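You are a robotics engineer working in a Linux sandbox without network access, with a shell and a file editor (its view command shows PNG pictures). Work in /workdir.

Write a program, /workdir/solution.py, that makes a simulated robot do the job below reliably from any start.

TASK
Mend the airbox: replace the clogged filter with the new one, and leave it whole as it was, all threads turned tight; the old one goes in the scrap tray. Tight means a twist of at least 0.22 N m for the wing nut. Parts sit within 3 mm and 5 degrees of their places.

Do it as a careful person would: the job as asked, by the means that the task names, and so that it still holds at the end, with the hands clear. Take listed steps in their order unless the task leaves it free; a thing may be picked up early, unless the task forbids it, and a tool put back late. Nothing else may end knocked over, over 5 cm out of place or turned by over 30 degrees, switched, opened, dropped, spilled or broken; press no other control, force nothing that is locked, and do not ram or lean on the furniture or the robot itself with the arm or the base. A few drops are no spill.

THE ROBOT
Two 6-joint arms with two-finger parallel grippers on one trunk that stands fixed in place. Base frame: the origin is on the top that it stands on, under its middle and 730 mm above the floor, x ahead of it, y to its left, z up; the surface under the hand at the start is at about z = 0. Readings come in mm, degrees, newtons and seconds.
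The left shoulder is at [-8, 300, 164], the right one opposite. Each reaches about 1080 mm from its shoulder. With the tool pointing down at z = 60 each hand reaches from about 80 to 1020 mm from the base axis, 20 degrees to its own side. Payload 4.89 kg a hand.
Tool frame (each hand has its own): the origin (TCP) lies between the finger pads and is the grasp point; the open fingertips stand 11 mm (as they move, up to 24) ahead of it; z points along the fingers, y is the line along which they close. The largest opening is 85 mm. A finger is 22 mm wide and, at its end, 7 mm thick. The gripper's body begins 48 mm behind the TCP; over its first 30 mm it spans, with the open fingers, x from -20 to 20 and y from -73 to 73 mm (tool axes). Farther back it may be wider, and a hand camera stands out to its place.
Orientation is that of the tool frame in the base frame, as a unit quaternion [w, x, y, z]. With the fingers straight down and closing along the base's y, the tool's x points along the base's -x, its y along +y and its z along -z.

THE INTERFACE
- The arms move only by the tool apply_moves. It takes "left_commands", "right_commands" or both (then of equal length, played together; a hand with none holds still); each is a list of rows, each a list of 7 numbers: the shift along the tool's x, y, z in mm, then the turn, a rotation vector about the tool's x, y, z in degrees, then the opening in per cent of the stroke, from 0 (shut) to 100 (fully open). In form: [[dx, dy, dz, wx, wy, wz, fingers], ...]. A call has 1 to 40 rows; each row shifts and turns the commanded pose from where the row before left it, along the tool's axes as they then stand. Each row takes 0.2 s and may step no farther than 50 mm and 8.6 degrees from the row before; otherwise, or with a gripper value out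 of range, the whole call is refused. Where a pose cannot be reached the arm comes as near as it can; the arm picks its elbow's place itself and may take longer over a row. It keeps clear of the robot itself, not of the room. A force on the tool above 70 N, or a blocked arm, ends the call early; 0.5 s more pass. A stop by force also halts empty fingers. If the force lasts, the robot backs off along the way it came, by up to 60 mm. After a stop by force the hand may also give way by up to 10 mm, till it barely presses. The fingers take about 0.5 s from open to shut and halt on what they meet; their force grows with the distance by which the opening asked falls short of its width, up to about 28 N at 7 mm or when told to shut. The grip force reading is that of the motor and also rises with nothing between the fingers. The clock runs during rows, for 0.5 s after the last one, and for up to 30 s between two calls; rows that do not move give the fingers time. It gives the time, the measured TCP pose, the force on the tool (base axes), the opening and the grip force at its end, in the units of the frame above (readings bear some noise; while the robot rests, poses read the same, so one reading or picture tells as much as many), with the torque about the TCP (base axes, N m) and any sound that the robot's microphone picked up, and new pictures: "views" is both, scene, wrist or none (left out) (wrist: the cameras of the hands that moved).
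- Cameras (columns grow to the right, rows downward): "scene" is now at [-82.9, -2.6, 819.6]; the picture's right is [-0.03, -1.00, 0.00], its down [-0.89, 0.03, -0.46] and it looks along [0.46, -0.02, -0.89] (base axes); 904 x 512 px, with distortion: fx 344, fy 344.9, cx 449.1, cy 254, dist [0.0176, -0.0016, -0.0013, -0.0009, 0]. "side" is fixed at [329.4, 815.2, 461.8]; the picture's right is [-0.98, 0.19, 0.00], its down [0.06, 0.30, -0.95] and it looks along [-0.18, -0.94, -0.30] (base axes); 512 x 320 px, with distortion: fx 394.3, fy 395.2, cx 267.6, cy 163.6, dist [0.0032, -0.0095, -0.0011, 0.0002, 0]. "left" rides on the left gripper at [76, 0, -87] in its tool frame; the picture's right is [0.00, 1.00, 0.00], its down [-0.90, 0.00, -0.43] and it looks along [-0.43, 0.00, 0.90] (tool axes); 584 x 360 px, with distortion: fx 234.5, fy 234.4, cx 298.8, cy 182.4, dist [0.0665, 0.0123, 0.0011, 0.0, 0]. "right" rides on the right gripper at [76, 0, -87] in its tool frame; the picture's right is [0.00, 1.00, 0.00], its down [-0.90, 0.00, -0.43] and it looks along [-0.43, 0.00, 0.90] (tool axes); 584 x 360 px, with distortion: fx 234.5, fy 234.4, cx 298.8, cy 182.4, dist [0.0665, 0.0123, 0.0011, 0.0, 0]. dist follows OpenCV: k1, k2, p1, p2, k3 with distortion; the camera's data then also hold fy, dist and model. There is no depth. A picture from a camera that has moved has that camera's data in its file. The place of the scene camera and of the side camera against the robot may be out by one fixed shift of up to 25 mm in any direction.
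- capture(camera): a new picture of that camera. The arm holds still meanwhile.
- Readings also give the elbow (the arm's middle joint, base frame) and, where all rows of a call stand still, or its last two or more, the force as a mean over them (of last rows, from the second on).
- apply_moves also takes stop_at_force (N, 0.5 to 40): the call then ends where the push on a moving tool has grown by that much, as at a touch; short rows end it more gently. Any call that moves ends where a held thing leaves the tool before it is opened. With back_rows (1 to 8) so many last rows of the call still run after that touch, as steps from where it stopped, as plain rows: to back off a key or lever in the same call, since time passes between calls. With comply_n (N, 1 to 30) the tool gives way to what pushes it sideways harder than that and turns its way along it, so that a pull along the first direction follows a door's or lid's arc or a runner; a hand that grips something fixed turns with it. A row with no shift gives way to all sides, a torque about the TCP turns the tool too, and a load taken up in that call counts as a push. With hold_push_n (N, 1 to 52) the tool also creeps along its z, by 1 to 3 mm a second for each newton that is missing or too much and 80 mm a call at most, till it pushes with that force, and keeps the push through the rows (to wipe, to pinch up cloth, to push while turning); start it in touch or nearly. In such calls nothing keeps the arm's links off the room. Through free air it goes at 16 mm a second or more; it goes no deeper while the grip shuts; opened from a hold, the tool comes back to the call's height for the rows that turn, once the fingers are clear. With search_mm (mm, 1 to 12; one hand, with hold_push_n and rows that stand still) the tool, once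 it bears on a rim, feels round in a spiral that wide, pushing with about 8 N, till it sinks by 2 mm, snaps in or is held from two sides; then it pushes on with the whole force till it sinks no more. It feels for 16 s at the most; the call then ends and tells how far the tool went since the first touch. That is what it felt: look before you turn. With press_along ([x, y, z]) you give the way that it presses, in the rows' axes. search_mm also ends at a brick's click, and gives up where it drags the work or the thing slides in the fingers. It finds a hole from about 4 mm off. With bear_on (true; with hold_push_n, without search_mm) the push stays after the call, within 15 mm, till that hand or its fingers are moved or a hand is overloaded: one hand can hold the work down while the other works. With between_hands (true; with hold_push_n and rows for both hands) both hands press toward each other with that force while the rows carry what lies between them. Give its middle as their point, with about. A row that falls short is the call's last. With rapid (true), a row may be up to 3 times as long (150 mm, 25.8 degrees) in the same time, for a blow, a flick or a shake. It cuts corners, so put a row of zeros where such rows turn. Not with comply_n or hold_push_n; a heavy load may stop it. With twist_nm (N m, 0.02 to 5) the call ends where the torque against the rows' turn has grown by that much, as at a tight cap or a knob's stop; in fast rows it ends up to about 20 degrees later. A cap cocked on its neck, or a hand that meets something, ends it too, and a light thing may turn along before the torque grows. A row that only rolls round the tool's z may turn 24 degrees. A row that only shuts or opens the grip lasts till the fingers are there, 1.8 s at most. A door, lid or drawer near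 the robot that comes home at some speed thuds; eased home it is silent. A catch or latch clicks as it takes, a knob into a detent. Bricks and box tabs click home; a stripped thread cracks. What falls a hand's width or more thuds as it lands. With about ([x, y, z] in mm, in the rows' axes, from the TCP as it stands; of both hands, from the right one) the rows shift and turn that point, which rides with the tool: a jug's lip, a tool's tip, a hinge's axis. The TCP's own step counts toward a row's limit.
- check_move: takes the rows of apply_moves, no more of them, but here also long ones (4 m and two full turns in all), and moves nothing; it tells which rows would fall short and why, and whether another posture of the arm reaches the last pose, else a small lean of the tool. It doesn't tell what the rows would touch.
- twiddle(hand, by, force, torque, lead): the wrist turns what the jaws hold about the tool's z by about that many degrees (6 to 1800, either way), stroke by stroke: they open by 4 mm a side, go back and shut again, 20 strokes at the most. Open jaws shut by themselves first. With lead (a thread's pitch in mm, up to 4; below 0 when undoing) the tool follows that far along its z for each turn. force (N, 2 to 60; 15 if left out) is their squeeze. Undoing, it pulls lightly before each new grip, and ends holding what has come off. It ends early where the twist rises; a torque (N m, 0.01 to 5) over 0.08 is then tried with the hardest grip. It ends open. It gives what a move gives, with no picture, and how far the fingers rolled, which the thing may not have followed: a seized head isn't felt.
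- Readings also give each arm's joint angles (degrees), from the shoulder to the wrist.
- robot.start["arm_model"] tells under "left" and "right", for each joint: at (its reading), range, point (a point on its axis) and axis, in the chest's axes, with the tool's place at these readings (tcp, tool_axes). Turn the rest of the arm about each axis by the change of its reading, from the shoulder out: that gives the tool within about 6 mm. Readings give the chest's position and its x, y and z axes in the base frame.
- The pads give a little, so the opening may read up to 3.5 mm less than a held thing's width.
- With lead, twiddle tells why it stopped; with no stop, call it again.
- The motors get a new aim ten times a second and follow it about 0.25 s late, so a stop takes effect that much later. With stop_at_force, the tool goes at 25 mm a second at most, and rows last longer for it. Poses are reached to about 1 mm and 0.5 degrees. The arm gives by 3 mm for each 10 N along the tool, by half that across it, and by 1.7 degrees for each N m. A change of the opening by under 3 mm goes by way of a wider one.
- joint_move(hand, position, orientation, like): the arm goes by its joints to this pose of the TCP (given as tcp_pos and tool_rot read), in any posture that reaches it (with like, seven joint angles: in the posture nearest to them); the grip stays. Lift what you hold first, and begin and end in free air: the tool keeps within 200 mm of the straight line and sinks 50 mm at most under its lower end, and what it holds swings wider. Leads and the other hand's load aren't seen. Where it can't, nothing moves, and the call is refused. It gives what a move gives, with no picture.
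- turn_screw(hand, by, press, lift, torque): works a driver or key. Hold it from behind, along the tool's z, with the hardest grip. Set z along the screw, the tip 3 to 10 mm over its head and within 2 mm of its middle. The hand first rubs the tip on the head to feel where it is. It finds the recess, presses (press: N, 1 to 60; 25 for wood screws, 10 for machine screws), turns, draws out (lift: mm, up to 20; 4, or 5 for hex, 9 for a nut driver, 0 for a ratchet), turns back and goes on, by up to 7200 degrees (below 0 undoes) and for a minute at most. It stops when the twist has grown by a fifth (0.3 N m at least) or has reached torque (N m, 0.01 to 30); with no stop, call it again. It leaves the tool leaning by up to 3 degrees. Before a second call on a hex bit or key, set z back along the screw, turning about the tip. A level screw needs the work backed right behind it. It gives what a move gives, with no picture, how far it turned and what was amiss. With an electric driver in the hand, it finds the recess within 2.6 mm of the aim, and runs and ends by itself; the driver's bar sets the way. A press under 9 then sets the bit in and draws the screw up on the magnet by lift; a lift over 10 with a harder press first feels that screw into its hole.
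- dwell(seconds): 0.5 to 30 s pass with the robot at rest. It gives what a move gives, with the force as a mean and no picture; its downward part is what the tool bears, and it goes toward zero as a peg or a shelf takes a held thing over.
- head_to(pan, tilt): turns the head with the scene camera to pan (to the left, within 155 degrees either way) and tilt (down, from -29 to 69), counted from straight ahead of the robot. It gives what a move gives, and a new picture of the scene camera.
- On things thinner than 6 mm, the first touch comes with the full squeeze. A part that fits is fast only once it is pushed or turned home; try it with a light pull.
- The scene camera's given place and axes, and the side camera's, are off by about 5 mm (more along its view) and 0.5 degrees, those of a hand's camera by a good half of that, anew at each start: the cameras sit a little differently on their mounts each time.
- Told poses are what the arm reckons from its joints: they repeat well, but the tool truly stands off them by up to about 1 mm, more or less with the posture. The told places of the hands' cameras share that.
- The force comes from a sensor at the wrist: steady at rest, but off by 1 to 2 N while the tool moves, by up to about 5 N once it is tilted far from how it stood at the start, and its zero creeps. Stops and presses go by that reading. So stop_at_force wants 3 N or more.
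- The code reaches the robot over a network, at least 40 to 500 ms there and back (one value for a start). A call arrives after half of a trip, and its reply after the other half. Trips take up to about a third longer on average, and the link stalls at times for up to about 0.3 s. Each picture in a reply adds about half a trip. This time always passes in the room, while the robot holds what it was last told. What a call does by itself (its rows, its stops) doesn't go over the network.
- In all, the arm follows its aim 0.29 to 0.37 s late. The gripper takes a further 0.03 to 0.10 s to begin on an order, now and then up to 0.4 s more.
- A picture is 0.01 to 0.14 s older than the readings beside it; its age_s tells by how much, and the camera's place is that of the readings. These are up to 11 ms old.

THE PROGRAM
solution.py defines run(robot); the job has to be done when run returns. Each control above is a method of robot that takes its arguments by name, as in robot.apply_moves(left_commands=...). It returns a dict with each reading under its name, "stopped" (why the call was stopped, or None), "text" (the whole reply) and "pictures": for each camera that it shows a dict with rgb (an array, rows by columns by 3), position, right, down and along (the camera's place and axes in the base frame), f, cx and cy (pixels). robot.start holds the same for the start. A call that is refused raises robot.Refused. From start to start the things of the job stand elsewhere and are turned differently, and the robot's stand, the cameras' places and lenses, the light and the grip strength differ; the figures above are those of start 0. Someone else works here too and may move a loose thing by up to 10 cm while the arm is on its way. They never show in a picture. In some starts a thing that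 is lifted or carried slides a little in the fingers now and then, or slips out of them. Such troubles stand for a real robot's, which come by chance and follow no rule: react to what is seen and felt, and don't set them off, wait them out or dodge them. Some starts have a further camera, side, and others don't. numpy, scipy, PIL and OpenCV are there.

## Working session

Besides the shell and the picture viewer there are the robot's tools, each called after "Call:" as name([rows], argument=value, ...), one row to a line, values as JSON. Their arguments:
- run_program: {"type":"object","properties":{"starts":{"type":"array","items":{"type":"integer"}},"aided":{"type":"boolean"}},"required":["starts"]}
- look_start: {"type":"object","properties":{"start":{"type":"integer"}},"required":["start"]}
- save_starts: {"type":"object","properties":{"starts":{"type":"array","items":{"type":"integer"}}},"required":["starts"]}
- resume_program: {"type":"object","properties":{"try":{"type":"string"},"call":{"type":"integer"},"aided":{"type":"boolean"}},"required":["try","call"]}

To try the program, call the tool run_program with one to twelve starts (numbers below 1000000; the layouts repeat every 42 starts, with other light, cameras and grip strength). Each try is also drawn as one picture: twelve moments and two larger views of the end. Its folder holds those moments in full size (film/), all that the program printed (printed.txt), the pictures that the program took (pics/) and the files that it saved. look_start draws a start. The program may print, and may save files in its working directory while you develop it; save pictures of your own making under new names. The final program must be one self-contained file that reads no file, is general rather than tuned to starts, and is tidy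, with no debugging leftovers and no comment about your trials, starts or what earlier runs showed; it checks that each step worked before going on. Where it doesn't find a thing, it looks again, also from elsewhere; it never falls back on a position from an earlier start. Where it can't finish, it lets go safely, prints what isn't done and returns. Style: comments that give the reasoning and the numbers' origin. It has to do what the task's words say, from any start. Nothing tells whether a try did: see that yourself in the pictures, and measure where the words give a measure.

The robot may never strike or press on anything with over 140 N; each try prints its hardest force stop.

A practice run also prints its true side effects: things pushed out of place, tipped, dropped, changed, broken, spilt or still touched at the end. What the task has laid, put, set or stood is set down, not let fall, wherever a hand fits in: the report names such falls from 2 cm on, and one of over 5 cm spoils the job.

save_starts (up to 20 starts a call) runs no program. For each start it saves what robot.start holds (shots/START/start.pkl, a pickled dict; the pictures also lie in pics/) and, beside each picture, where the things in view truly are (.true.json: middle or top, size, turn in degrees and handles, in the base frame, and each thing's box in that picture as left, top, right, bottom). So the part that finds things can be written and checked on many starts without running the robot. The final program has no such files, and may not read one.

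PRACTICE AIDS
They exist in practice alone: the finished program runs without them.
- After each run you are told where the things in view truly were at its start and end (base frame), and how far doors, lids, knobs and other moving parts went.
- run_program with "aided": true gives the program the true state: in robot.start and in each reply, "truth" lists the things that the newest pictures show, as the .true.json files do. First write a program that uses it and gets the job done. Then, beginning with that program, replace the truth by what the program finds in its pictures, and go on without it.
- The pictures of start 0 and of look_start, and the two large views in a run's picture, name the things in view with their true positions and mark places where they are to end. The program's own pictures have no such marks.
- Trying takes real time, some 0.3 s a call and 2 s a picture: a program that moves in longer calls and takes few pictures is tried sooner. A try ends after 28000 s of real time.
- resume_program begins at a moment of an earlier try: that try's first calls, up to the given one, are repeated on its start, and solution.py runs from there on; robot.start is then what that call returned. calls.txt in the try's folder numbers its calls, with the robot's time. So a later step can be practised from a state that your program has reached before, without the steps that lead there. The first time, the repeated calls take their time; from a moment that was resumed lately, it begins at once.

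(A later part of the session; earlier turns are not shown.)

Call:
run_program(starts=[41,27,25,23,37,4,11,13,9,1,2,39], aided=true)

```text
start 41: the program ran to its end; ended at 885 s after 434 calls; force stops 0; side effects: none; picture: runs/048_start41/film.png
truly, at the start (base frame, mm): new filter middle [14.0, -159.0, 33.0], turned 5.0 degrees; airbox cover middle [130.0, -100.0, 121.0], turned -90.0 degrees; wing nut middle [130.0, -100.0, 174.0], turned -90.0 degrees; scrap tray top [140.0, 230.0, 4.0], turned -90.0 degrees; leaflet middle [356.0, -27.0, 133.0], turned -89.0 degrees
truly, at the end (base frame, mm): new filter middle [130.0, -100.0, 111.0], turned 4.0 degrees; airbox cover middle [130.0, -100.0, 121.0], turned -100.0 degrees; wing nut middle [130.0, -100.0, 173.0], turned -98.0 degrees; clogged filter middle [146.0, 231.0, 37.0], turned 119.0 degrees; scrap tray top [140.0, 230.0, 4.0], turned -90.0 degrees; leaflet middle [356.0, -27.0, 133.0], turned -89.0 degrees; scrap tray middle [140.0, 230.0, 15.0], turned -90.0 degrees
FORCED cover [142.  -29.  190.3]/y90/t1
cover: it slipped out of the fingers
FORCED cover [187.9  60.3  35. ]/y120/t1
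cover: it slipped out of the fingers
FORCED cover [188.3  59.6  15.6]/y120/t0
cover: it slipped out of the fingers
FORCED cover [187.6  59.2  -2. ]/y120/t0
cover: it slipped out of the fingers
The airbox is mended.

start 27: the program ran to its end; ended at 930 s after 487 calls; force stops 0; side effects: none; picture: runs/048_start27/film.png
truly, at the start (base frame, mm): new filter middle [132.0, -289.0, 33.0], turned 101.0 degrees; airbox cover middle [130.0, -100.0, 121.0], turned -90.0 degrees; wing nut middle [130.0, -100.0, 174.0], turned -90.0 degrees; scrap tray top [140.0, 230.0, 4.0], turned -90.0 degrees; leaflet middle [375.0, 20.0, 133.0], turned -100.0 degrees
truly, at the end (base frame, mm): new filter middle [130.0, -99.0, 111.0], turned 102.0 degrees; airbox cover middle [130.0, -100.0, 121.0], turned -90.0 degrees; wing nut middle [130.0, -100.0, 173.0], turned -95.0 degrees; clogged filter middle [144.0, 229.0, 37.0], turned 117.0 degrees; scrap tray top [140.0, 230.0, 4.0], turned -90.0 degrees; leaflet middle [375.0, 20.0, 133.0], turned -100.0 degrees; scrap tray middle [140.0, 230.0, 15.0], turned -90.0 degrees
FORCED cover [ 371.  -295.3  190. ]/y30/t0
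cover: it slipped out of the fingers
FORCED cover [ 366.6 -299.8   14.6]/y60/t0
cover: it slipped out of the fingers
cover: it slipped out of the fingers
FORCED cover [ 367.3 -299.9    9.7]/y150/t0
cover: it slipped out of the fingers
cover: it slipped out of the fingers
FORCED cover [ 330.3 -337.5    6.9]/y120/t0
cover: it slipped out of the fingers
The airbox is mended.

start 25: the program ran to its end; ended at 777 s after 449 calls; force stops 0; side effects: none; picture: runs/048_start25/film.png
truly, at the start (base frame, mm): new filter middle [31.0, -170.0, 33.0], turned 84.0 degrees; airbox cover middle [130.0, -100.0, 121.0], turned -90.0 degrees; wing nut middle [130.0, -100.0, 174.0], turned -90.0 degrees; scrap tray top [140.0, 230.0, 4.0], turned -90.0 degrees; leaflet middle [391.0, -16.0, 133.0], turned -98.0 degrees
truly, at the end (base frame, mm): new filter middle [130.0, -101.0, 111.0], turned 85.0 degrees; airbox cover middle [131.0, -100.0, 121.0], turned -168.0 degrees; wing nut middle [130.0, -100.0, 173.0], turned -99.0 degrees; clogged filter middle [143.0, 235.0, 31.0], turned -47.0 degrees; scrap tray top [140.0, 230.0, 4.0], turned -90.0 degrees; leaflet middle [391.0, -16.0, 133.0], turned -98.0 degrees; scrap tray middle [140.0, 230.0, 15.0], turned -90.0 degrees
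FORCED cover [ 129.9 -100.   170.7]/y90/t0
cover: it slipped out of the fingers
FORCED cover [ 130.2 -100.1  190. ]/y90/t0
cover: it slipped out of the fingers
FORCED clogged filter [242.4 -34.7  52.8]/y90/t0
clogged filter: it slipped out of the fingers
clogged filter: it is no longer there
FORCED clogged filter [180.6  78.1 153.2]/y28/t84
clogged filter: it slipped out of the fingers
The airbox is mended.

start 23: the program ran to its end; ended at 1061 s after 549 calls; force stops 0; side effects: none; picture: runs/048_start23/film.png
truly, at the start (base frame, mm): new filter middle [51.0, 213.0, 33.0], turned -18.0 degrees; airbox cover middle [170.0, 100.0, 121.0], turned 90.0 degrees; wing nut middle [170.0, 100.0, 174.0], turned 90.0 degrees; scrap tray top [160.0, -230.0, 4.0], turned 90.0 degrees
truly, at the end (base frame, mm): new filter middle [170.0, 100.0, 111.0], turned 21.0 degrees; airbox cover middle [170.0, 100.0, 121.0], turned -55.0 degrees; wing nut middle [170.0, 100.0, 173.0], turned 32.0 degrees; clogged filter middle [161.0, -233.0, 37.0], turned -66.0 degrees; scrap tray top [160.0, -230.0, 4.0], turned 90.0 degrees; leaflet middle [-175.0, 80.0, 133.0], turned 90.0 degrees; scrap tray middle [160.0, -230.0, 15.0], turned 90.0 degrees
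wing nut: it slipped out of the fingers
FORCED cover [152.   -5.6 189.7]/y90/t1
cover: it slipped out of the fingers
cover: it slipped out of the fingers
FORCED cover [142.3 -50.7  44.9]/y-70/t19
cover: it slipped out of the fingers
FORCED cover [140.3 -66.8   7.8]/y-60/t1
cover: it slipped out of the fingers
FORCED cover [140.2 -67.1   6. ]/y-60/t1
cover: it slipped out of the fingers
new filter: it does not go down on its seat
The airbox is mended.

start 37: the program ran to its end; ended at 860 s after 434 calls; force stops 0; side effects: none; picture: runs/048_start37/film.png
truly, at the start (base frame, mm): new filter middle [506.0, -3.0, 33.0], turned 179.0 degrees; airbox cover middle [370.0, 0.0, 121.0], turned 90.0 degrees; wing nut middle [370.0, 0.0, 174.0], turned 90.0 degrees; scrap tray top [360.0, -330.0, 4.0], turned 90.0 degrees; scrap tray middle [360.0, -330.0, 15.0], turned 90.0 degrees
truly, at the end (base frame, mm): new filter middle [370.0, 0.0, 111.0], turned 179.0 degrees; airbox cover middle [370.0, 1.0, 121.0], turned -50.0 degrees; wing nut middle [370.0, 0.0, 173.0], turned 8.0 degrees; clogged filter middle [362.0, -329.0, 37.0], turned -120.0 degrees; scrap tray top [360.0, -330.0, 4.0], turned 90.0 degrees; leaflet middle [173.0, 71.0, 133.0], turned 90.0 degrees; scrap tray middle [360.0, -330.0, 15.0], turned 90.0 degrees
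FORCED cover [420.5 185.4  40.3]/y100/t0
cover: it slipped out of the fingers
FORCED cover [370.  310.1  14.4]/y-120/t0
cover: it slipped out of the fingers
FORCED cover [370.5 309.6  18.5]/y-120/t0
cover: it slipped out of the fingers
FORCED cover [369.8 310.2  18.7]/y-120/t0
cover: it slipped out of the fingers
The airbox is mended.

start 4: the program ran to its end; ended at 870 s after 473 calls; force stops 0; side effects: none; picture: runs/048_start4/film.png
truly, at the start (base frame, mm): new filter middle [177.0, -366.0, 33.0], turned 10.0 degrees; airbox cover middle [130.0, -100.0, 121.0], turned -90.0 degrees; wing nut middle [130.0, -100.0, 174.0], turned -90.0 degrees; scrap tray top [140.0, 230.0, 4.0], turned -90.0 degrees; leaflet middle [447.0, -93.0, 133.0], turned -75.0 degrees
truly, at the end (base frame, mm): new filter middle [130.0, -101.0, 111.0], turned 10.0 degrees; airbox cover middle [130.0, -100.0, 121.0], turned -134.0 degrees; wing nut middle [130.0, -100.0, 173.0], turned 84.0 degrees; clogged filter middle [143.0, 226.0, 37.0], turned 119.0 degrees; scrap tray top [140.0, 230.0, 4.0], turned -90.0 degrees; leaflet middle [447.0, -93.0, 133.0], turned -75.0 degrees; scrap tray middle [140.0, 230.0, 15.0], turned -90.0 degrees
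FORCED cover [ 230.5 -135.5  188.9]/y90/t0
cover: it slipped out of the fingers
FORCED cover [ 268.8 -189.4   41.6]/y-63/t14
cover: it slipped out of the fingers
FORCED cover [ 275.2 -222.6    6.3]/y90/t1
cover: it slipped out of the fingers
FORCED cover [ 274.6 -221.7   -1.8]/y90/t0
cover: it slipped out of the fingers
The airbox is mended.

start 11: the program ran to its end; ended at 852 s after 475 calls; force stops 0; side effects: none; picture: runs/048_start11/film.png
truly, at the start (base frame, mm): new filter middle [91.0, -274.0, 33.0], turned -72.0 degrees; airbox cover middle [130.0, -100.0, 121.0], turned -90.0 degrees; wing nut middle [130.0, -100.0, 174.0], turned -90.0 degrees; scrap tray top [140.0, 230.0, 4.0], turned -90.0 degrees; leaflet middle [408.0, -91.0, 133.0], turned -73.0 degrees
truly, at the end (base frame, mm): new filter middle [130.0, -100.0, 111.0], turned -72.0 degrees; airbox cover middle [130.0, -101.0, 121.0], turned -89.0 degrees; wing nut middle [130.0, -100.0, 173.0], turned 77.0 degrees; clogged filter middle [142.0, 228.0, 37.0], turned 40.0 degrees; scrap tray top [140.0, 230.0, 4.0], turned -90.0 degrees; leaflet middle [408.0, -91.0, 133.0], turned -73.0 degrees; scrap tray middle [140.0, 230.0, 15.0], turned -90.0 degrees
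cover: it slipped out of the fingers
FORCED clogged filter [252.2 -54.6 113.4]/y90/t0
clogged filter: it slipped out of the fingers
FORCED clogged filter [141.2 227.3  13.4]/y180/t0
clogged filter: it slipped out of the fingers
FORCED clogged filter [155.2 213.   19.2]/y-120/t0
clogged filter: it slipped out of the fingers
FORCED clogged filter [148.1 215.3  48.1]/y38/t4
clogged filter: it slipped out of the fingers
The airbox is mended.

start 13: the program ran to its end; ended at 351 s after 188 calls; force stops 0; side effects: none; picture: runs/048_start13/film.png
truly, at the start (base frame, mm): new filter middle [230.0, -207.0, 33.0], turned -46.0 degrees; airbox cover middle [130.0, -100.0, 121.0], turned -90.0 degrees; wing nut middle [130.0, -100.0, 174.0], turned -90.0 degrees; scrap tray top [140.0, 230.0, 4.0], turned -90.0 degrees; leaflet middle [429.0, -100.0, 133.0], turned -89.0 degrees
truly, at the end (base frame, mm): new filter middle [230.0, -207.0, 33.0], turned -46.0 degrees; airbox cover middle [136.0, 40.0, 43.0], turned -90.0 degrees; wing nut middle [283.0, 169.0, 10.0], turned -60.0 degrees; clogged filter middle [130.0, -100.0, 111.0], turned -90.0 degrees; scrap tray top [140.0, 230.0, 4.0], turned -90.0 degrees; leaflet middle [429.0, -100.0, 133.0], turned -89.0 degrees; scrap tray middle [140.0, 230.0, 15.0], turned -90.0 degrees
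FORCED cover [255.9 -26.4  39.6]/y90/t1
cover: it slipped out of the fingers
FORCED cover [224.2  63.5   1.8]/y90/t0
cover: it slipped out of the fingers
Traceback (most recent call last):
  File "solution.py", line 1718, in run
    try: run_job(Spy(robot))
         ~~~~~~~^^^^^^^^^^^^
  File "solution.py", line 1650, in run
    step()
    ~~~~^^
  File "solution.py", line 1047, in <lambda>
    ("take the cover off", lambda: self.bring(self.cover, self.set_aside)),
                                   ~~~~~~~~~~^^^^^^^^^^^^^^^^^^^^^^^^^^^^
  File "solution.py", line 1250, in bring
    self.search(part, last_seen)
    ~~~~~~~~~~~^^^^^^^^^^^^^^^^^
  File "solution.py", line 1677, in w
    try: r=fn(self,*a,**k);return r
           ~~^^^^^^^^^^^^^
  File "solution.py", line 1216, in search
    if self.look_closely(part, pose):
       ~~~~~~~~~~~~~~~~~^^^^^^^^^^^^
  File "solution.py", line 1677, in w
    try: r=fn(self,*a,**k);return r
           ~~^^^^^^^^^^^^^
  File "solution.py", line 1193, in look_closely
    sure, pose = self.eyes.find_fallen(part, views, places, self.stud, pose)
                 ~~~~~~~~~~~~~~~~~~~~~^^^^^^^^^^^^^^^^^^^^^^^^^^^^^^^^^^^^^^
  File "solution.py", line 1677, in w
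    try: r=fn(self,*a,**k);return r
           ~~^^^^^^^^^^^^^
  File "solution.py", line 979, in find_fallen
    found.append(locate(shape, views, perches, [(R, z) for R, z in attitudes if R[2, 2] > 0.9],
                 ~~~~~~^^^^^^^^^^^^^^^^^^^^^^^^^^^^^^^^^^^^^^^^^^^^^^^^^^^^^^^^^^^^^^^^^^^^^^^^
  File "solution.py", line 882, in locate
    pose, _ = refine(shape, views, rough, 0.7 * np.array(spread), 21, fine=True)
              ~~~~~~^^^^^^^^^^^^^^^^^^^^^^^^^^^^^^^^^^^^^^^^^^^^^^^^^^^^^^^^^^^^
  File "solution.py", line 836, in refine
    score += view.sharpness(view.contour(shape, Pose(shifted[0], R[0])), shifted, R, int(early))
                            ~~~~~~~~~~~~^^^^^^^^^^^^^^^^^^^^^^^^^^^^^^^
  File "solution.py", line 790, in contour
    return shape.edges[shown], -dv / length, du / length, length * sample(self.open, u, v).min(axis=0)
                                                                   ~~~~~~^^^^^^^^^^^^^^^^^
  File "solution.py", line 671, in sample
    return cv2.remap(image, u.reshape(-1, u.shape[-1]), v.reshape(-1, v.shape[-1]),
                            ~~~~~~~~~^^^^^^^^^^^^^^^^^
ValueError: cannot reshape array of size 0 into shape (0)

start 9: the program ran to its end; ended at 1309 s after 754 calls; force stops 0; side effects: none; picture: runs/048_start9/film.png
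truly, at the start (base frame, mm): new filter middle [8.0, -152.0, 33.0], turned -5.0 degrees; airbox cover middle [130.0, -100.0, 121.0], turned -90.0 degrees; wing nut middle [130.0, -100.0, 174.0], turned -90.0 degrees; scrap tray top [140.0, 230.0, 4.0], turned -90.0 degrees; leaflet middle [424.0, -100.0, 133.0], turned -91.0 degrees
truly, at the end (base frame, mm): new filter middle [130.0, -101.0, 111.0], turned 1.0 degrees; airbox cover middle [226.0, 61.0, 43.0], turned -179.0 degrees; wing nut middle [261.0, -209.0, 10.0], turned -89.0 degrees; clogged filter middle [144.0, 228.0, 37.0], turned 38.0 degrees; scrap tray top [139.0, 231.0, 4.0], turned -90.0 degrees; scrap tray middle [139.0, 231.0, 15.0], turned -90.0 degrees; leaflet middle [428.0, -100.0, 133.0], turned -91.0 degrees
FORCED wing nut [ 263.2 -131.7   70.3]/y-100/t0
wing nut: it slipped out of the fingers
FORCED new filter [131.  -99.7 129.2]/y-0/t1
new filter: it slipped out of the fingers
cover: it slipped out of the fingers
cover: it needs a better grip
FORCED cover [326.2 180.   61.3]/y-75/t90
cover: it is no longer there
cover: it needs a better grip
FORCED cover [277.  102.8  61.7]/y165/t90
cover: it needs a better grip
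cover: it needs a better grip
cover: it needs a better grip
cover: it needs a better grip
cover: it needs a better grip
cover: it needs a better grip
cover: it needs a better grip
cover: it needs a better grip
cover: it needs a better grip
cover: it needs a better grip
cover: it needs a better grip
cover: it needs a better grip
cover: it needs a better grip
cover: it needs a better grip
cover: it needs a better grip
cover: it needs a better grip
Stopped: the cover could not be handled. Not done: fit the cover; screw the wing nut on tight

start 1: the program ran to its end; ended at 1275 s after 681 calls; force stops 0; side effects: none; picture: runs/048_start1/film.png
truly, at the start (base frame, mm): new filter middle [152.0, -265.0, 33.0], turned -145.0 degrees; airbox cover middle [130.0, -100.0, 121.0], turned -90.0 degrees; wing nut middle [130.0, -100.0, 174.0], turned -90.0 degrees; scrap tray top [140.0, 230.0, 4.0], turned -90.0 degrees; leaflet middle [386.0, -161.0, 133.0], turned -83.0 degrees
truly, at the end (base frame, mm): new filter middle [131.0, -101.0, 111.0], turned -145.0 degrees; airbox cover middle [130.0, -100.0, 121.0], turned 100.0 degrees; wing nut middle [130.0, -100.0, 173.0], turned 86.0 degrees; clogged filter middle [142.0, 231.0, 37.0], turned 119.0 degrees; scrap tray top [140.0, 230.0, 4.0], turned -90.0 degrees; leaflet middle [387.0, -161.0, 133.0], turned -83.0 degrees; scrap tray middle [140.0, 230.0, 15.0], turned -90.0 degrees
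FORCED cover [129.6 -99.6 185.8]/y90/t0
cover: it slipped out of the fingers
FORCED cover [159.4  68.2  19.9]/y90/t1
cover: it slipped out of the fingers
cover: it slipped out of the fingers
cover: the fingers met something on their way down
cover: the fingers met something on their way down
cover: the fingers met something on their way down
cover: the fingers met something on their way down
FORCED cover [304.6 224.8  94.6]/y-45/t90
cover: it slipped out of the fingers
cover: it is no longer there
FORCED cover [357.3 290.   99.6]/y152/t91
cover: it slipped out of the fingers
cover: it is no longer there
cover: it is no longer there
cover: it is no longer there
cover: it needs a better grip
cover: it slipped out of the fingers
The airbox is mended.

start 2: the program ran to its end; ended at 799 s after 423 calls; force stops 0; side effects: none; picture: runs/048_start2/film.png
truly, at the start (base frame, mm): new filter middle [277.0, -133.0, 33.0], turned 151.0 degrees; airbox cover middle [130.0, -100.0, 121.0], turned -90.0 degrees; wing nut middle [130.0, -100.0, 174.0], turned -90.0 degrees; scrap tray top [140.0, 230.0, 4.0], turned -90.0 degrees; leaflet middle [468.0, -135.0, 133.0], turned -84.0 degrees
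truly, at the end (base frame, mm): new filter middle [130.0, -99.0, 111.0], turned 151.0 degrees; airbox cover middle [131.0, -100.0, 121.0], turned -89.0 degrees; wing nut middle [130.0, -100.0, 173.0], turned 86.0 degrees; clogged filter middle [138.0, 229.0, 37.0], turned 118.0 degrees; scrap tray top [140.0, 230.0, 4.0], turned -90.0 degrees; leaflet middle [468.0, -135.0, 133.0], turned -84.0 degrees; scrap tray middle [140.0, 230.0, 15.0], turned -90.0 degrees
FORCED wing nut [277.4 -14.6  36. ]/y-60/t0
wing nut: it slipped out of the fingers
FORCED wing nut [277.6 -14.8  -3.3]/y120/t0
wing nut: it slipped out of the fingers
FORCED wing nut [277.  -14.5   5.4]/y120/t0
wing nut: it slipped out of the fingers
FORCED cover [141.1 -27.8 190.5]/y90/t1
cover: it slipped out of the fingers
The airbox is mended.

start 39: the program ran to its end; ended at 1313 s after 635 calls; force stops 0; side effects: none; picture: runs/048_start39/film.png
truly, at the start (base frame, mm): new filter middle [242.0, 292.0, 33.0], turned -179.0 degrees; airbox cover middle [170.0, 100.0, 121.0], turned 90.0 degrees; wing nut middle [170.0, 100.0, 174.0], turned 90.0 degrees; scrap tray top [160.0, -230.0, 4.0], turned 90.0 degrees
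truly, at the end (base frame, mm): new filter middle [170.0, 100.0, 111.0], turned -178.0 degrees; airbox cover middle [170.0, 100.0, 121.0], turned 90.0 degrees; wing nut middle [170.0, 100.0, 173.0], turned 38.0 degrees; clogged filter middle [140.0, -240.0, 37.0], turned 28.0 degrees; scrap tray top [160.0, -230.0, 4.0], turned 90.0 degrees; leaflet middle [-176.0, 98.0, 133.0], turned 84.0 degrees; scrap tray middle [160.0, -230.0, 15.0], turned 90.0 degrees
FORCED wing nut [276.3 -81.5  13.9]/y30/t0
wing nut: it slipped out of the fingers
FORCED clogged filter [291.7  54.8 188.6]/y90/t1
clogged filter: it slipped out of the fingers
clogged filter: the fingers shut to 51.6 mm instead of 56.0
clogged filter: the fingers shut to 51.2 mm instead of 56.0
clogged filter: the fingers shut to 51.2 mm instead of 56.0
clogged filter: the fingers shut to 51.6 mm instead of 56.0
clogged filter: the fingers shut to 51.2 mm instead of 56.0
clogged filter: the fingers shut to 51.6 mm instead of 56.0
clogged filter: the fingers shut to 51.2 mm instead of 56.0
FORCED clogged filter [ 124.4 -222.4   49.6]/y-165/t90
clogged filter: it slipped out of the fingers
FORCED clogged filter [ 182.1 -190.1   29.3]/y-167/t90
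clogged filter: it slipped out of the fingers
clogged filter: it is no longer there
The airbox is mended.
```

```bash
cd /workdir; grep -n "" runs/048_start9/out.txt | grep -v "find_again\|in_hand\|make_way\| take \| stop " | awk -F: '$1>75' | cut -c1-200 | head -60
```

```text
76:   460.0 #30 look_closely new filter [ 129.4 -101.6   77.9]/y-1/t1 -> True @[ 129.2 -102.1  198.3]/y22/t180 w85.1 r-90 F[-0.2 -0.1 -1.2] T0.0
77:   460.0 #30 search new filter [ 130.8 -100.3  188.6]/y90/t168 -> None @[ 129.2 -102.1  198.3]/y22/t180 w85.1 r-90 F[-0.2 -0.1 -1.2] T0.0
79:   467.0 #30 approach new filter . -> (P56.0/36.0, [130.8 -99.8 133.2]/y120/t180) @[ 131.  -100.5  188.1]/y120/t180 w80.3 r7 F[ 0.   0.  -0.2] T-0.01
80:   477.3 #30 close_on new filter P56.0/36.0 -> None @[130.7 -99.9 133.7]/y120/t180 w54.4 r8 F[ 0.  -0.5 -0.3] T-0.01
81:   482.9 #30 lift new filter -> None @[ 130.7 -100.2  245.9]/y120/t180 w54.4 r8 F[-0.4 -0.8 -1.5] T-0.01
84:   485.4 #31 carry new filter [130.8 -99.8  78. ]/y90/t0 113.00 -> True @[ 130.5 -100.2  247.5]/y120/t180 w54.4 r8 F[-0.2 -0.4 -1.8] T-0.03
89:   514.4 #34 fit new filter -> None @[129.8 -99.9 189.2]/y120/t180 w76.2 r7 F[-0.1  0.  -1.3] T-0.03
91:   518.9 #34 approach cover . -> (P38.0/73.0, [226.1  64.4  95.5]/y120/t180) @[225.4  64.3 150.6]/y120/t180 w62.5 r-15 F[ 0.2 -0.8 -0.3] T0.01
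94:   530.8 #36 close_on cover P38.0/73.0 -> None @[225.8  64.3  95.3]/y120/t180 w37.4 r-15 F[-0.1 -0.7 -0.6] T0.0
95:   533.3 #36 lift cover -> None @[225.8  63.9 134.8]/y120/t180 w37.4 r-15 F[ 0.6 -0.6 -2.1] T-0.03
100:   541.6 #38 carry cover [130.8 -99.8  78. ]/y90/t0 113.00 -> RAISED @[130.6 -99.8 286.4]/y90/t180 w0.0 r-22 F[ 0.4 -0.6 -0.8] T-0.04
101:   541.6 #38 fit cover -> RAISED @[130.6 -99.8 286.4]/y90/t180 w0.0 r-22 F[ 0.4 -0.6 -0.8] T-0.04
102:cover: it slipped out of the fingers
103:   543.6 #38 let_go cover -> [131.  -99.3 190.9]/y90/t1 @[130.4 -99.9 286.3]/y90/t180 w21.8 r-22 F[ 0.2 -1.1 -1.2] T-0.03
104:   556.4 #40 find_fallen cover . . [130.8 -99.8 194.1] [130.8 -99.8  78. ]/y0/t0 -> (1.54, [310.3  19.4  76.1]/y-20/t142) 
105:   570.5 #42 find_fallen cover . . [130.8 -99.8 194.1] [310.3  19.4  76.1]/y-20/t142 -> (2.15, [305.9  19.5  77.8]/y-18/t142) 
106:   570.5 #42 look_closely cover [310.3  19.4  76.1]/y-20/t142 -> True @[300.8  -5.3 145.3]/y46/t180 w85.1 r-90 F[ 0.6 -0.2  0. ] T-0.01
107:   570.5 #42 search cover [131.  -99.3 190.9]/y90/t1 -> None @[300.8  -5.3 145.3]/y46/t180 w85.1 r-90 F[ 0.6 -0.2  0. ] T-0.01
109:   576.3 #42 approach cover . -> (P3.0/-3.0, [278.1   7.  109.1]/y103/t150) @[304.4   1.1 156.4]/y103/t150 w27.8 r-39 F[-0.9 -0.9 -0.9] T-0.12
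112:   587.6 #44 close_on cover P3.0/-3.0 -> None @[277.7   6.9 108.1]/y103/t150 w4.4 r-38 F[-0.7 -0.4 -0.4] T-0.07
113:   589.2 #44 lift cover -> None @[277.4   7.1 123.4]/y103/t150 w4.4 r-38 F[-0.7 -0.3 -2.1] T-0.1
116:   589.2 #45 fit cover -> RAISED @[277.4   7.1 123.4]/y103/t150 w4.4 r-38 F[-0.7 -0.3 -2.1] T-0.1
117:cover: it needs a better grip
118:   591.4 #45 lift cover -> None @[277.3   7.3 138.6]/y103/t150 w4.4 r-38 F[-0.8 -1.  -1.7] T-0.15
119:   591.4 #45 carry cover [276.9 102.6  44. ]/y-15/t90 35.00 -> False @[277.3   7.3 138.6]/y103/t150 w4.4 r-38 F[-0.8 -1.  -1.7] T-0.15
120:   603.4 #45 carry cover [327.2 179.8  44. ]/y-75/t90 35.00 -> True @[331.4 224.   91.5]/y15/t138 w4.4 r-166 F[-1.6  0.5 -0.5] T0.09
122:FORCED cover [326.2 180.   61.3]/y-75/t90
123:   607.7 #46 stand cover [327.2 179.8  44. ]/y-75/t90 -> RAISED @[324.1 222.   70.4]/y15/t132 w18.1 r-168 F[-1.8 -0.2  0.6] T0.01
124:   613.3 #46 let_go cover -> [325.1 221.7  71. ]/y15/t132 @[364.5 232.6 107.4]/y15/t132 w40.0 r-169 F[-2.2 -0.3  0.4] T0.02
125:   627.4 #48 find_fallen cover . . [130.8 -99.8 194.1] [130.8 -99.8  78. ]/y0/t0 -> (1.84, [204.7  96.6  79.6]/y120/t143) 
126:   641.4 #50 find_fallen cover . . [130.8 -99.8 194.1] [204.7  96.6  79.6]/y120/t143 -> (2.55, [204.2  96.1  77.7]/y121/t142) 
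127:   641.4 #50 look_closely cover [204.7  96.6  79.6]/y120/t143 -> True @[225.  112.  148.1]/y51/t180 w85.1 r-90 F[-0.3 -1.1 -0.7] T-0.01
128:   641.4 #50 search cover [325.1 221.7  71. ]/y15/t132 -> None @[225.  112.  148.1]/y51/t180 w85.1 r-90 F[-0.3 -1.1 -0.7] T-0.01
130:   649.9 #50 approach cover . -> (P3.0/-3.0, [204.6  52.6  73.4]/y-175/t150) @[218.   29.7 119.6]/y-175/t150 w26.6 r54 F[ 0.5 -2.1 -1.2] T-0.13
134:cover: it is no longer there
135:   665.0 #52 let_go cover -> [204.2  96.1  77.7]/y-144/t142 @[219.5  28.9 121. ]/y-175/t150 w48.8 r54 F[ 0.7 -1.5 -3. ] T-0.11
136:   677.8 #54 find_fallen cover . . [130.8 -99.8 194.1] [130.8 -99.8  78. ]/y0/t0 -> (2.93, [205.   95.4  76.2]/y126/t142) 
137:   690.6 #56 find_fallen cover . . [130.8 -99.8 194.1] [205.   95.4  76.2]/y126/t142 -> (2.45, [204.8  95.8  78.1]/y127/t142) 
138:   690.6 #56 look_closely cover [205.   95.4  76.2]/y126/t142 -> True @[226.8 111.8 146.4]/y-129/t180 w84.7 r90 F[ 0.2 -0.8 -0.1] T-0.02
139:   690.6 #56 search cover [204.2  96.1  77.7]/y-144/t142 -> None @[226.8 111.8 146.4]/y-129/t180 w84.7 r90 F[ 0.2 -0.8 -0.1] T-0.02
141:   696.0 #56 approach cover . -> (P3.0/-3.0, [206.4  52.3  73.9]/y-174/t150) @[221.7  29.3 121.7]/y-174/t150 w26.6 r54 F[-0.1 -2.3 -0.5] T-0.17
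144:   705.2 #58 close_on cover P3.0/-3.0 -> None @[206.7  52.5  73.3]/y-174/t150 w4.8 r54 F[ 0.5 -2.8 -1.4] T-0.16
145:   706.9 #58 lift cover -> None @[206.3  52.8  88.1]/y-174/t150 w4.8 r54 F[ 0.3 -1.5 -3. ] T-0.12
148:   706.9 #59 fit cover -> RAISED @[206.3  52.8  88.1]/y-174/t150 w4.8 r54 F[ 0.3 -1.5 -3. ] T-0.12
149:cover: it needs a better grip
150:   709.1 #59 lift cover -> None @[206.3  52.7 103.6]/y-174/t150 w4.8 r54 F[ 0.2 -1.  -2.9] T-0.13
151:   717.7 #59 carry cover [276.9 102.6  44. ]/y165/t90 35.00 -> True @[240.6 126.2  91.5]/y75/t140 w4.8 r-106 F[-2.   0.3  0.1] T0.28
153:FORCED cover [277.  102.8  61.7]/y165/t90
154:   722.0 #60 stand cover [276.9 102.6  44. ]/y165/t90 -> RAISED @[239.6 121.9  71.3]/y75/t136 w18.9 r-110 F[-1.6  0.2  0.7] T0.28
155:   727.6 #60 let_go cover -> [239.5 121.4  71.8]/y75/t136 @[249.2 159.1 110.5]/y75/t136 w40.7 r-122 F[-2.1  0.   1. ] T0.31
156:   740.4 #62 find_fallen cover . . [130.8 -99.8 194.1] [130.8 -99.8  78. ]/y0/t0 -> (1.11, [247.8  -1.1  78.2]/y-0/t177) 
157:   753.6 #64 find_fallen cover . . [130.8 -99.8 194.1] [247.8  -1.1  78.2]/y-0/t177 -> (1.48, [248.9   3.   81.7]/y17/t178) 
158:   753.6 #64 look_closely cover [247.8  -1.1  78.2]/y-0/t177 -> True @[246.7   1.8 138.9]/y41/t180 w85.1 r-90 F[-0.7 -1.1 -0.6] T-0.02
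159:   753.6 #64 search cover [239.5 121.4  71.8]/y75/t136 -> None @[246.7   1.8 138.9]/y41/t180 w85.1 r-90 F[-0.7 -1.1 -0.6] T-0.02
161:   760.6 #64 approach cover . -> (P3.0/-3.0, [226.7 -32.4  94.4]/y134/t134) @[254.7 -59.6 132.2]/y134/t134 w26.6 r3 F[-1.2 -2.1 -0.6] T-0.31
164:   771.5 #66 close_on cover P3.0/-3.0 -> None @[227.1 -32.5  93.5]/y134/t134 w5.2 r3 F[-0.7 -2.5 -1. ] T-0.3
165:   773.1 #66 lift cover -> None @[226.8 -32.5 109.1]/y134/t134 w5.2 r3 F[-0.5 -1.5 -3.3] T-0.24
168:   773.1 #67 fit cover -> RAISED @[226.8 -32.5 109.1]/y134/t134 w5.2 r3 F[-0.5 -1.5 -3.3] T-0.24
169:cover: it needs a better grip
170:   775.5 #67 lift cover -> None @[226.8 -32.7 124.3]/y134/t134 w5.2 r3 F[-0.9 -2.  -2.7] T-0.32
```

```bash
cd /workdir && grep -B9 -A6 "does not go down" runs/048_start23/out.txt | cut -c1-220; echo ......; grep -B8 -A1 "met something" runs/048_start1/out.txt | grep -v "make_way\|search" | cut -c1-220 | head -40
```

```text
   stop 723.6 [170.9 100.4 163.8]/y-134/t178 stopped in row 4 (right hand): the force on the tool changed by as much as was asked; the  []
   723.6 #65 in_hand new filter . [ 2.7  0.  77.8]/y-105/t178 -> (0.47, [ 2.8  0.  77.7]/y-105/t178) 
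   stop 726.7 [169.7 101.  164.9]/y-135/t179 stopped in row 3 (right hand): the force on the tool changed by as much as was asked; the  []
   726.7 #66 in_hand new filter . [ 2.8  0.  77.7]/y-105/t178 -> (0.50, [ 4.2  0.  76.9]/y-105/t177) 
   stop 729.9 [170.9 101.  165. ]/y-134/t180 stopped in row 3 (right hand): the force on the tool changed by as much as was asked; the  []
   729.9 #67 in_hand new filter . [ 4.2  0.  76.9]/y-105/t177 -> (0.49, [ 2.1  0.  78.1]/y-105/t178) 
   stop 733.2 [170.4 100.1 165.1]/y-134/t176 stopped in row 4 (right hand): the force on the tool changed by as much as was asked; the  []
   733.2 #68 in_hand new filter . [ 2.1  0.  78.1]/y-105/t178 -> (0.52, [ 0.3  0.  79.2]/y-105/t178) 
   733.2 #68 fit new filter -> RAISED @[170.4 100.1 165.1]/y-134/t176 w53.5 r-18 F[ 0.9 -0.5  0.2] T0.02
new filter: it does not go down on its seat
   738.8 #68 lift new filter -> None @[170.6 100.  270.2]/y-134/t176 w53.5 r-18 F[ 0.7 -0.6 -0.4] T0.02
   742.4 #69 in_hand new filter . [ 0.3  0.  79.2]/y-105/t178 -> (0.74, [ 1.6  0.  78.8]/y-105/t177) 
   746.6 #69 carry new filter [292.  245.4   0. ]/y30/t0 35.00 -> True @[289.8 246.  112.1]/y-74/t179 w53.5 r46 F[ 0.8  0.  -0.4] T0.03
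   746.6 #70 in_hand new filter . [ 1.6  0.  78.8]/y-105/t177 -> (0.70, [ 1.9  0.  78.2]/y-105/t177) 
   stop 752.8 [289.3 246.8  79.2]/y-74/t179 stopped in row 18 (right hand): the force on the tool changed by as much as was asked; the []
   756.5 #70 stand new filter [292.  245.4   0. ]/y30/t0 -> None @[290.  246.  134.1]/y-74/t179 w75.5 r46 F[ 0.4  0.  -0.3] T0.02
......
   382.9 #26 find_fallen cover . . [130.  -99.9 194.9] [91.3 39.5 44. ]/y-153/t90 -> (1.98, [91.4 40.2 43.3]/y-152/t90) 
   382.9 #26 look_closely cover [91.3 39.5 44. ]/y-153/t90 -> True @[ 71.3  77.9 147.9]/y160/t180 w84.8 r45 F[-0.7  0.4 -0.1] T0.02
   386.8 #26 approach cover . -> (P38.0/73.0, [ 54.6 108.9  60.5]/y118/t165) @[ 61.   97.1 113.4]/y118/t165 w61.5 r3 F[-0.6  0.1 -0.4] T-0.03
   386.8 #27 find_again cover . False -> (1.03, [91.  40.2 43.3]/y-62/t90) 
   stop 391.1 [ 58.6 102.2  91.2]/y118/t165 stopped in row 3 (left hand): the force on the tool changed by as much as was asked; the c []
   391.1 #27 take cover -> RAISED @[ 58.6 102.2  91.2]/y118/t165 w62.7 r2 F[-1.3  0.1  0.2] T-0.05
cover: the fingers met something on their way down
   395.8 #27 let_go cover -> [91.4 40.2 43.3]/y-62/t90 @[ 65.2  89.6 144.5]/y118/t165 w85.2 r2 F[-0.7 -0.1 -1.1] T-0.05
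--
   420.8 #31 find_fallen cover . . [130.  -99.9 194.9] [89.9 39.3 39.5]/y-155/t88 -> (1.98, [90.1 38.2 41.7]/y-155/t90) 
   420.8 #31 look_closely cover [89.9 39.3 39.5]/y-155/t88 -> True @[ 71.9  77.7 144.6]/y160/t180 w85.2 r45 F[-0.1 -0.1  0.1] T0.01
   425.1 #31 approach cover . -> (P38.0/73.0, [ 57.4 108.9  59.4]/y115/t165) @[ 63.5  95.2 112.6]/y115/t165 w62.4 r-0 F[-0.5 -0.2 -0.6] T-0.02
   425.1 #32 find_again cover . False -> (1.03, [90.1 38.1 41.7]/y-65/t90) 
   stop 431.9 [ 62.1 101.3  91.2]/y115/t165 stopped in row 3 (left hand): the force on the tool changed by as much as was asked; the c []
   431.9 #32 take cover -> RAISED @[ 62.1 101.3  91.2]/y115/t165 w63.6 r0 F[-0.9  0.1  3.5] T-0.06
cover: the fingers met something on their way down
   437.3 #32 let_go cover -> [90.1 38.2 41.7]/y-65/t90 @[ 67.3  88.6 143.5]/y115/t165 w85.2 r0 F[-1.  -0.7 -1.2] T-0.08
--
   463.3 #36 find_fallen cover . . [130.  -99.9 194.9] [92.2 40.2 41. ]/y-155/t89 -> (1.91, [91.7 39.7 41.9]/y-156/t90) 
   463.3 #36 look_closely cover [92.2 40.2 41. ]/y-155/t89 -> True @[ 74.8  79.3 144.6]/y161/t179 w85.2 r46 F[-0.2  0.5  0. ] T0.0
   467.5 #36 approach cover . -> (P38.0/73.0, [ 59.5 110.6  59.3]/y114/t165) @[ 65.4  98.2 111.7]/y115/t165 w62.1 r-0 F[-0.7  0.  -0.9] T-0.03
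   467.5 #37 find_again cover . False -> (1.00, [91.7 39.9 41.9]/y-66/t90) 
   stop 474.4 [ 64.3 103.4  91.4]/y115/t165 stopped in row 3 (left hand): the force on the tool changed by as much as was asked; the c []
   474.4 #37 take cover -> RAISED @[ 64.3 103.4  91.4]/y115/t165 w63.6 r-1 F[-0.2  0.1  2.3] T-0.04
cover: the fingers met something on their way down
   480.2 #37 let_go cover -> [91.7 39.7 41.9]/y-66/t90 @[ 68.8  90.  143.4]/y115/t165 w85.2 r-0 F[-1.1 -0.3 -1.2] T-0.07
--
   505.0 #41 find_fallen cover . . [130.  -99.9 194.9] [90.8 39.6 40.8]/y-156/t89 -> (1.96, [90.8 38.7 43.2]/y-157/t90) 
   505.0 #41 look_closely cover [90.8 39.6 40.8]/y-156/t89 -> True @[ 73.   79.2 144.8]/y-20/t179 w85.2 r-135 F[ 0.1  0.3 -0.3] T-0.02
   512.8 #41 approach cover . -> (P38.0/73.0, [ 59.9 110.3  60.5]/y113/t165) @[ 65.4  98.1 113.3]/y113/t165 w62.4 r-1 F[-0.7 -0.2 -0.5] T-0.02
   512.8 #42 find_again cover . False -> (0.98, [90.  38.7 43.2]/y-67/t90) 
   stop 517.0 [ 63.  103.1  91.2]/y113/t166 stopped in row 2 (left hand): the force on the tool changed by as much as was asked; the c []
   517.0 #42 take cover -> RAISED @[ 63.  103.1  91.2]/y113/t166 w63.2 r-2 F[-0.7 -0.2  0.9] T-0.06
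cover: the fingers met something on their way down
   521.9 #42 let_go cover -> [90.8 38.7 43.2]/y-67/t90 @[ 68.3  89.7 144.5]/y113/t166 w84.8 r-2 F[-0.9  0.  -1. ] T-0.05
```

```bash
cd /workdir && grep -n "" runs/048_start9/out.txt | grep -v "find_again\|make_way\| take \| lift \| fit " | awk -F: '$1>170' | cut -c1-200 | head -44; grep -B42 "does not go down" runs/048_start23/out.txt | grep -v make_way | cut -c1-200 | head -36
```

```text
171:   783.0 #67 carry cover [225.8  21.8  44. ]/y180/t90 35.00 -> True @[266.6  11.1  89.1]/y-90/t139 w4.8 r154 F[ 1.4 -3.6 -2.8] T0.02
172:   783.0 #68 in_hand cover . [-0.9 41.  15.2]/y69/t48 -> (0.86, [ 1.9 41.  12.4]/y67/t43) 
173:   stop 790.3 [266.7  14.2  55. ]/y-90/t133 stopped in row 20 (left hand): the force on the tool changed by as much as was asked; the  []
174:   794.0 #68 stand cover [225.8  21.8  44. ]/y180/t90 -> None @[266.5 -25.2  92.2]/y-90/t133 w26.6 r158 F[ 0.9 -2.8 -2.9] T-0.03
176:   794.0 #69 let_go cover -> [236.7  20.   44. ]/y-86/t90 @[266.5 -25.2  92.2]/y-90/t133 w26.6 r158 F[ 0.9 -2.8 -2.9] T-0.03
178:   804.6 #69 approach cover . -> (P38.0/73.0, [231.  109.3  56.1]/y94/t165) @[230.7 124.3 108.7]/y94/t165 w62.2 r-59 F[ 0.  -0.3  0.7] T0.07
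181:   822.2 #71 close_on cover P38.0/73.0 -> None @[231.2 109.5  55.8]/y93/t165 w37.4 r-56 F[-0.3 -0.2  0.6] T0.03
183:   823.8 #72 in_hand cover . [-83.4   0.   34.9]/y-0/t105 -> (0.38, [-82.6   0.   30.4]/y-0/t102) 
186:cover: it needs a better grip
188:   828.1 #72 carry cover [225.8  21.8  44. ]/y-73/t90 35.00 -> True @[225.9 109.   91.2]/y90/t168 w37.4 r-58 F[ 0.2 -0.6 -0.5] T0.01
189:   828.1 #73 in_hand cover . [-82.6   0.   30.4]/y-0/t102 -> (0.41, [-81.9   0.   31. ]/y-0/t103) 
190:   stop 835.1 [225.9 108.3  57.6]/y90/t167 stopped in row 20 (left hand): the force on the tool changed by as much as was asked; the  []
191:   838.8 #73 stand cover [225.8  21.8  44. ]/y-73/t90 -> None @[226.  121.3 111.7]/y90/t167 w59.6 r-61 F[-0.4 -0.5  0.4] T0.04
193:   838.8 #74 let_go cover -> [225.4  21.5  44. ]/y-73/t90 @[226.  121.3 111.7]/y90/t167 w59.6 r-61 F[-0.4 -0.5  0.4] T0.04
195:   844.1 #74 approach cover . -> (P38.0/73.0, [225.4 111.   56.1]/y90/t165) @[226.2 124.5 109.4]/y90/t165 w61.4 r-63 F[-0.3 -0.8  1.2] T0.05
198:   855.2 #76 close_on cover P38.0/73.0 -> None @[225.2 110.9  56.1]/y90/t165 w37.4 r-60 F[-0.4 -1.6  1.3] T0.06
200:   856.8 #77 in_hand cover . [-83.4   0.   34.6]/y0/t105 -> (0.36, [-84.4   0.   30.2]/y0/t102) 
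203:cover: it needs a better grip
205:   861.0 #77 carry cover [225.8  21.8  44. ]/y-12/t90 35.00 -> True @[226.1 110.2  91.6]/y90/t168 w37.4 r-57 F[-0.9 -1.  -1.3] T0.04
206:   861.0 #78 in_hand cover . [-84.4   0.   30.2]/y0/t102 -> (0.39, [-83.6   0.   29.1]/y0/t102) 
207:   stop 868.0 [225.9 109.3  57.1]/y90/t168 stopped in row 20 (left hand): the force on the tool changed by as much as was asked; the  []
208:   871.8 #78 stand cover [225.8  21.8  44. ]/y-12/t90 -> None @[225.5 120.4 110.9]/y90/t169 w59.6 r-59 F[ 0.4 -0.7 -0.5] T0.01
210:   871.8 #79 let_go cover -> [226.   21.5  44. ]/y-12/t90 @[225.5 120.4 110.9]/y90/t169 w59.6 r-59 F[ 0.4 -0.7 -0.5] T0.01
212:   877.1 #79 approach cover . -> (P38.0/73.0, [226.  110.9  56.1]/y90/t165) @[225.8 124.8 109.7]/y90/t165 w62.5 r-62 F[-0.6 -1.   0.7] T0.05
215:   889.8 #81 close_on cover P38.0/73.0 -> None @[226.  111.   55.9]/y90/t165 w37.4 r-60 F[ 0.1 -0.7  0. ] T0.04
217:   891.4 #82 in_hand cover . [-83.4   0.   34.5]/y0/t105 -> (0.41, [-84.4   0.   28.9]/y0/t101) 
220:cover: it needs a better grip
222:   895.7 #82 carry cover [225.8  21.8  44. ]/y-15/t90 35.00 -> True @[225.8 110.4  90.2]/y90/t169 w37.4 r-58 F[ 0.5 -0.1 -0.7] T0.01
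223:   895.7 #83 in_hand cover . [-84.4   0.   28.9]/y0/t101 -> (0.41, [-84.3   0.   28.8]/y0/t101) 
224:   stop 902.2 [226.  110.2  58.4]/y90/t168 stopped in row 18 (left hand): the force on the tool changed by as much as was asked; the  []
225:   905.9 #83 stand cover [225.8  21.8  44. ]/y-15/t90 -> None @[225.7 121.4 112.5]/y90/t169 w59.6 r-60 F[-0.4 -1.2  0.1] T0.02
227:   905.9 #84 let_go cover -> [225.7  21.9  44. ]/y-15/t90 @[225.7 121.4 112.5]/y90/t169 w59.6 r-60 F[-0.4 -1.2  0.1] T0.02
229:   910.9 #84 approach cover . -> (P38.0/73.0, [225.7 111.3  56.1]/y90/t165) @[226.3 125.6 109.7]/y90/t165 w62.5 r-63 F[-0.6 -0.8  0.7] T0.07
232:   924.8 #86 close_on cover P38.0/73.0 -> None @[226.1 111.6  55.9]/y90/t165 w37.4 r-60 F[ 0.3 -0.2  1.2] T0.01
234:   926.5 #87 in_hand cover . [-83.7   0.   34.3]/y0/t105 -> (0.58, [-83.3   0.   49.3]/y0/t104) 
237:cover: it needs a better grip
239:   930.5 #87 carry cover [225.8  21.8  44. ]/y-38/t90 35.00 -> True @[225.1 113.7 105.9]/y90/t166 w32.6 r-59 F[ 0.1 -0.4 -1. ] T0.01
240:   930.5 #88 in_hand cover . [-83.3   0.   49.3]/y0/t104 -> (0.72, [-78.9   0.   61.6]/y0/t111) 
241:   stop 937.7 [225.7 118.5  71.8]/y90/t159 stopped in row 22 (left hand): the force on the tool changed by as much as was asked; the  []
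242:   941.4 #88 stand cover [225.8  21.8  44. ]/y-38/t90 -> None @[224.7 138.5 123. ]/y90/t159 w55.1 r-70 F[ 0.2 -0.7  0.6] T0.0
244:   941.4 #89 let_go cover -> [226.   22.7  44. ]/y-38/t90 @[224.7 138.5 123. ]/y90/t159 w55.1 r-70 F[ 0.2 -0.7  0.6] T0.0
246:   945.5 #89 approach cover . -> (P38.0/73.0, [226.  112.1  56.1]/y90/t165) @[225.6 126.9 109.4]/y90/t165 w62.5 r-63 F[ 0.1 -0.2  0.5] T0.05
249:   958.2 #91 close_on cover P38.0/73.0 -> None @[226.3 112.2  56.6]/y90/t165 w37.4 r-60 F[ 0.4 -0.6  1.2] T0.02
251:   959.7 #92 in_hand cover . [-83.3   0.   35.1]/y-0/t105 -> (0.34, [-83.1   0.   30.4]/y-0/t101) 
   596.1 #51 stand cover [140.4 -67.6   0. ]/y-90/t0 -> None @[140.1 -66.8 151.2]/y-90/t180 w60.0 r34 F[ 0.5 -0.6 -0.4] T-0.02
   596.1 #52 find_again cover . False -> (1.07, [140.8 -67.2   0. ]/y-90/t0) 
   599.8 #52 approach clogged filter . -> (P56.0/36.0, [169.6  99.2 135.5]/y-120/t168) @[164.2  89.7 189.2]/y-120/t168 w80.0 r-4 F[ 0.5 -1.4 -0.1] T0.02
   611.1 #52 close_on clogged filter P56.0/36.0 -> None @[168.9  99.3 136.5]/y-120/t168 w54.8 r-4 F[ 0.8 -1.4  2.8] T0.08
   616.6 #52 lift clogged filter -> None @[169.   98.8 248.2]/y-120/t168 w54.5 r-4 F[ 0.7 -0.6 -1. ] T0.02
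   616.6 #53 in_hand clogged filter . [11.3  0.  56.8]/y149/t168 -> (0.50, [10.3  0.  58.4]/y149/t169) 
   616.6 #53 take clogged filter -> None @[169.   98.8 248.2]/y-120/t168 w54.5 r-4 F[ 0.7 -0.6 -1. ] T0.02
   620.9 #54 in_hand clogged filter . [10.3  0.  58.4]/y149/t169 -> (0.01, [10.3  0.  58.2]/y150/t169) 
   628.4 #54 carry clogged filter [ 160.7 -232.3    4. ]/y-60/t0 44.00 -> True @[ 160.4 -231.4  108.2]/y90/t168 w54.5 r-126 F[ 0.9 -0.1 -0.3] T-0.01
   628.4 #55 in_hand clogged filter . [10.3  0.  58.4]/y149/t169 -> (0.67, [10.5  0.  58.2]/y149/t168) 
   stop 635.5 [ 160.6 -231.6   62.7]/y90/t169 stopped in row 21 (right hand): the force on the tool changed by as much as was asked; the []
   639.1 #55 stand clogged filter [ 160.7 -232.3    4. ]/y-60/t0 -> None @[ 160.3 -220.5  116.1]/y90/t169 w77.2 r-128 F[ 0.8  0.  -0.2] T-0.03
   639.1 #56 find_again clogged filter . False -> (0.72, [ 161.  -232.3    4. ]/y-60/t0) 
   648.9 #56 approach new filter . -> (P56.0/36.0, [ 52.2 213.1  55.6]/y-105/t180) @[ 52.1 212.4 109.1]/y-105/t180 w80.0 r-4 F[ 1.1 -0.4 -0.2] T0.01
   648.9 #57 find_again new filter . False -> (1.11, [ 51.  212.8   0. ]/y0/t0) 
   659.4 #58 find_again new filter . False -> (1.09, [ 50.7 212.4   0. ]/y0/t0) 
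   664.6 #58 close_on new filter P56.0/36.0 -> None @[ 51.9 213.2  56.1]/y-105/t180 w53.5 r-4 F[ 0.2 -0.5  2.1] T0.01
   667.1 #58 lift new filter -> None @[ 51.9 213.   94.7]/y-105/t180 w53.5 r-4 F[ 1.2 -0.4 -1. ] T0.0
   667.1 #59 in_hand new filter . [ 0.1  0.  55.7]/y-105/t180 -> (0.60, [ 2.7  0.  76.8]/y-105/t179) 
   667.1 #59 take new filter -> None @[ 51.9 213.   94.7]/y-105/t180 w53.5 r-4 F[ 1.2 -0.4 -1. ] T0.0
   675.1 #59 carry new filter [169.9  99.8  78. ]/y-30/t0 113.00 -> True @[170.6  98.7 266.6]/y-135/t178 w53.5 r-19 F[ 0.  -1.1 -0.8] T0.0
   679.8 #60 in_hand new filter . [ 2.7  0.  76.8]/y-105/t179 -> (0.55, [ 3.6  0.  77.1]/y-105/t178) 
   stop 692.2 [170.4 100.6 181.1]/y-135/t178 stopped in row 19 (right hand): the force on the tool changed by as much as was asked; the []
   SPIRAL t: 711.9 | left_tcp_pos: [225.7, 439.2, 724.3] | left_tool_rot: [0.0, -0.5, 0.866, 0.001] | left_wrist_force: [-0.1, -0.2, 0.8] | left_mean force: [0.18, -0.11, 0.83] | left_moment: [0.02, -
   711.9 #61 in_hand new filter . [ 3.6  0.  77.1]/y-105/t178 -> (0.49, [ 3.6  0.  77.5]/y-105/t177) 
   stop 713.8 [170.8 100.4 165.2]/y-134/t178 stopped in row 3 (right hand): the force on the tool changed by as much as was asked; the  []
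   713.8 #62 in_hand new filter . [ 3.6  0.  77.5]/y-105/t177 -> (0.51, [ 2.8  0.  77.6]/y-105/t178) 
   stop 717.0 [171.2 100.8 165.3]/y-134/t180 stopped in row 3 (right hand): the force on the tool changed by as much as was asked; the  []
   717.0 #63 in_hand new filter . [ 2.8  0.  77.6]/y-105/t178 -> (0.51, [ 2.7  0.  77.9]/y-105/t178) 
   stop 720.3 [170.8 100.4 165.2]/y-134/t178 stopped in row 3 (right hand): the force on the tool changed by as much as was asked; the  []
   720.3 #64 in_hand new filter . [ 2.7  0.  77.9]/y-105/t178 -> (0.49, [ 2.7  0.  77.8]/y-105/t178) 
   stop 723.6 [170.9 100.4 163.8]/y-134/t178 stopped in row 4 (right hand): the force on the tool changed by as much as was asked; the  []
   723.6 #65 in_hand new filter . [ 2.7  0.  77.8]/y-105/t178 -> (0.47, [ 2.8  0.  77.7]/y-105/t178) 
   stop 726.7 [169.7 101.  164.9]/y-135/t179 stopped in row 3 (right hand): the force on the tool changed by as much as was asked; the  []
   726.7 #66 in_hand new filter . [ 2.8  0.  77.7]/y-105/t178 -> (0.50, [ 4.2  0.  76.9]/y-105/t177) 
   stop 729.9 [170.9 101.  165. ]/y-134/t180 stopped in row 3 (right hand): the force on the tool changed by as much as was asked; the  []
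```

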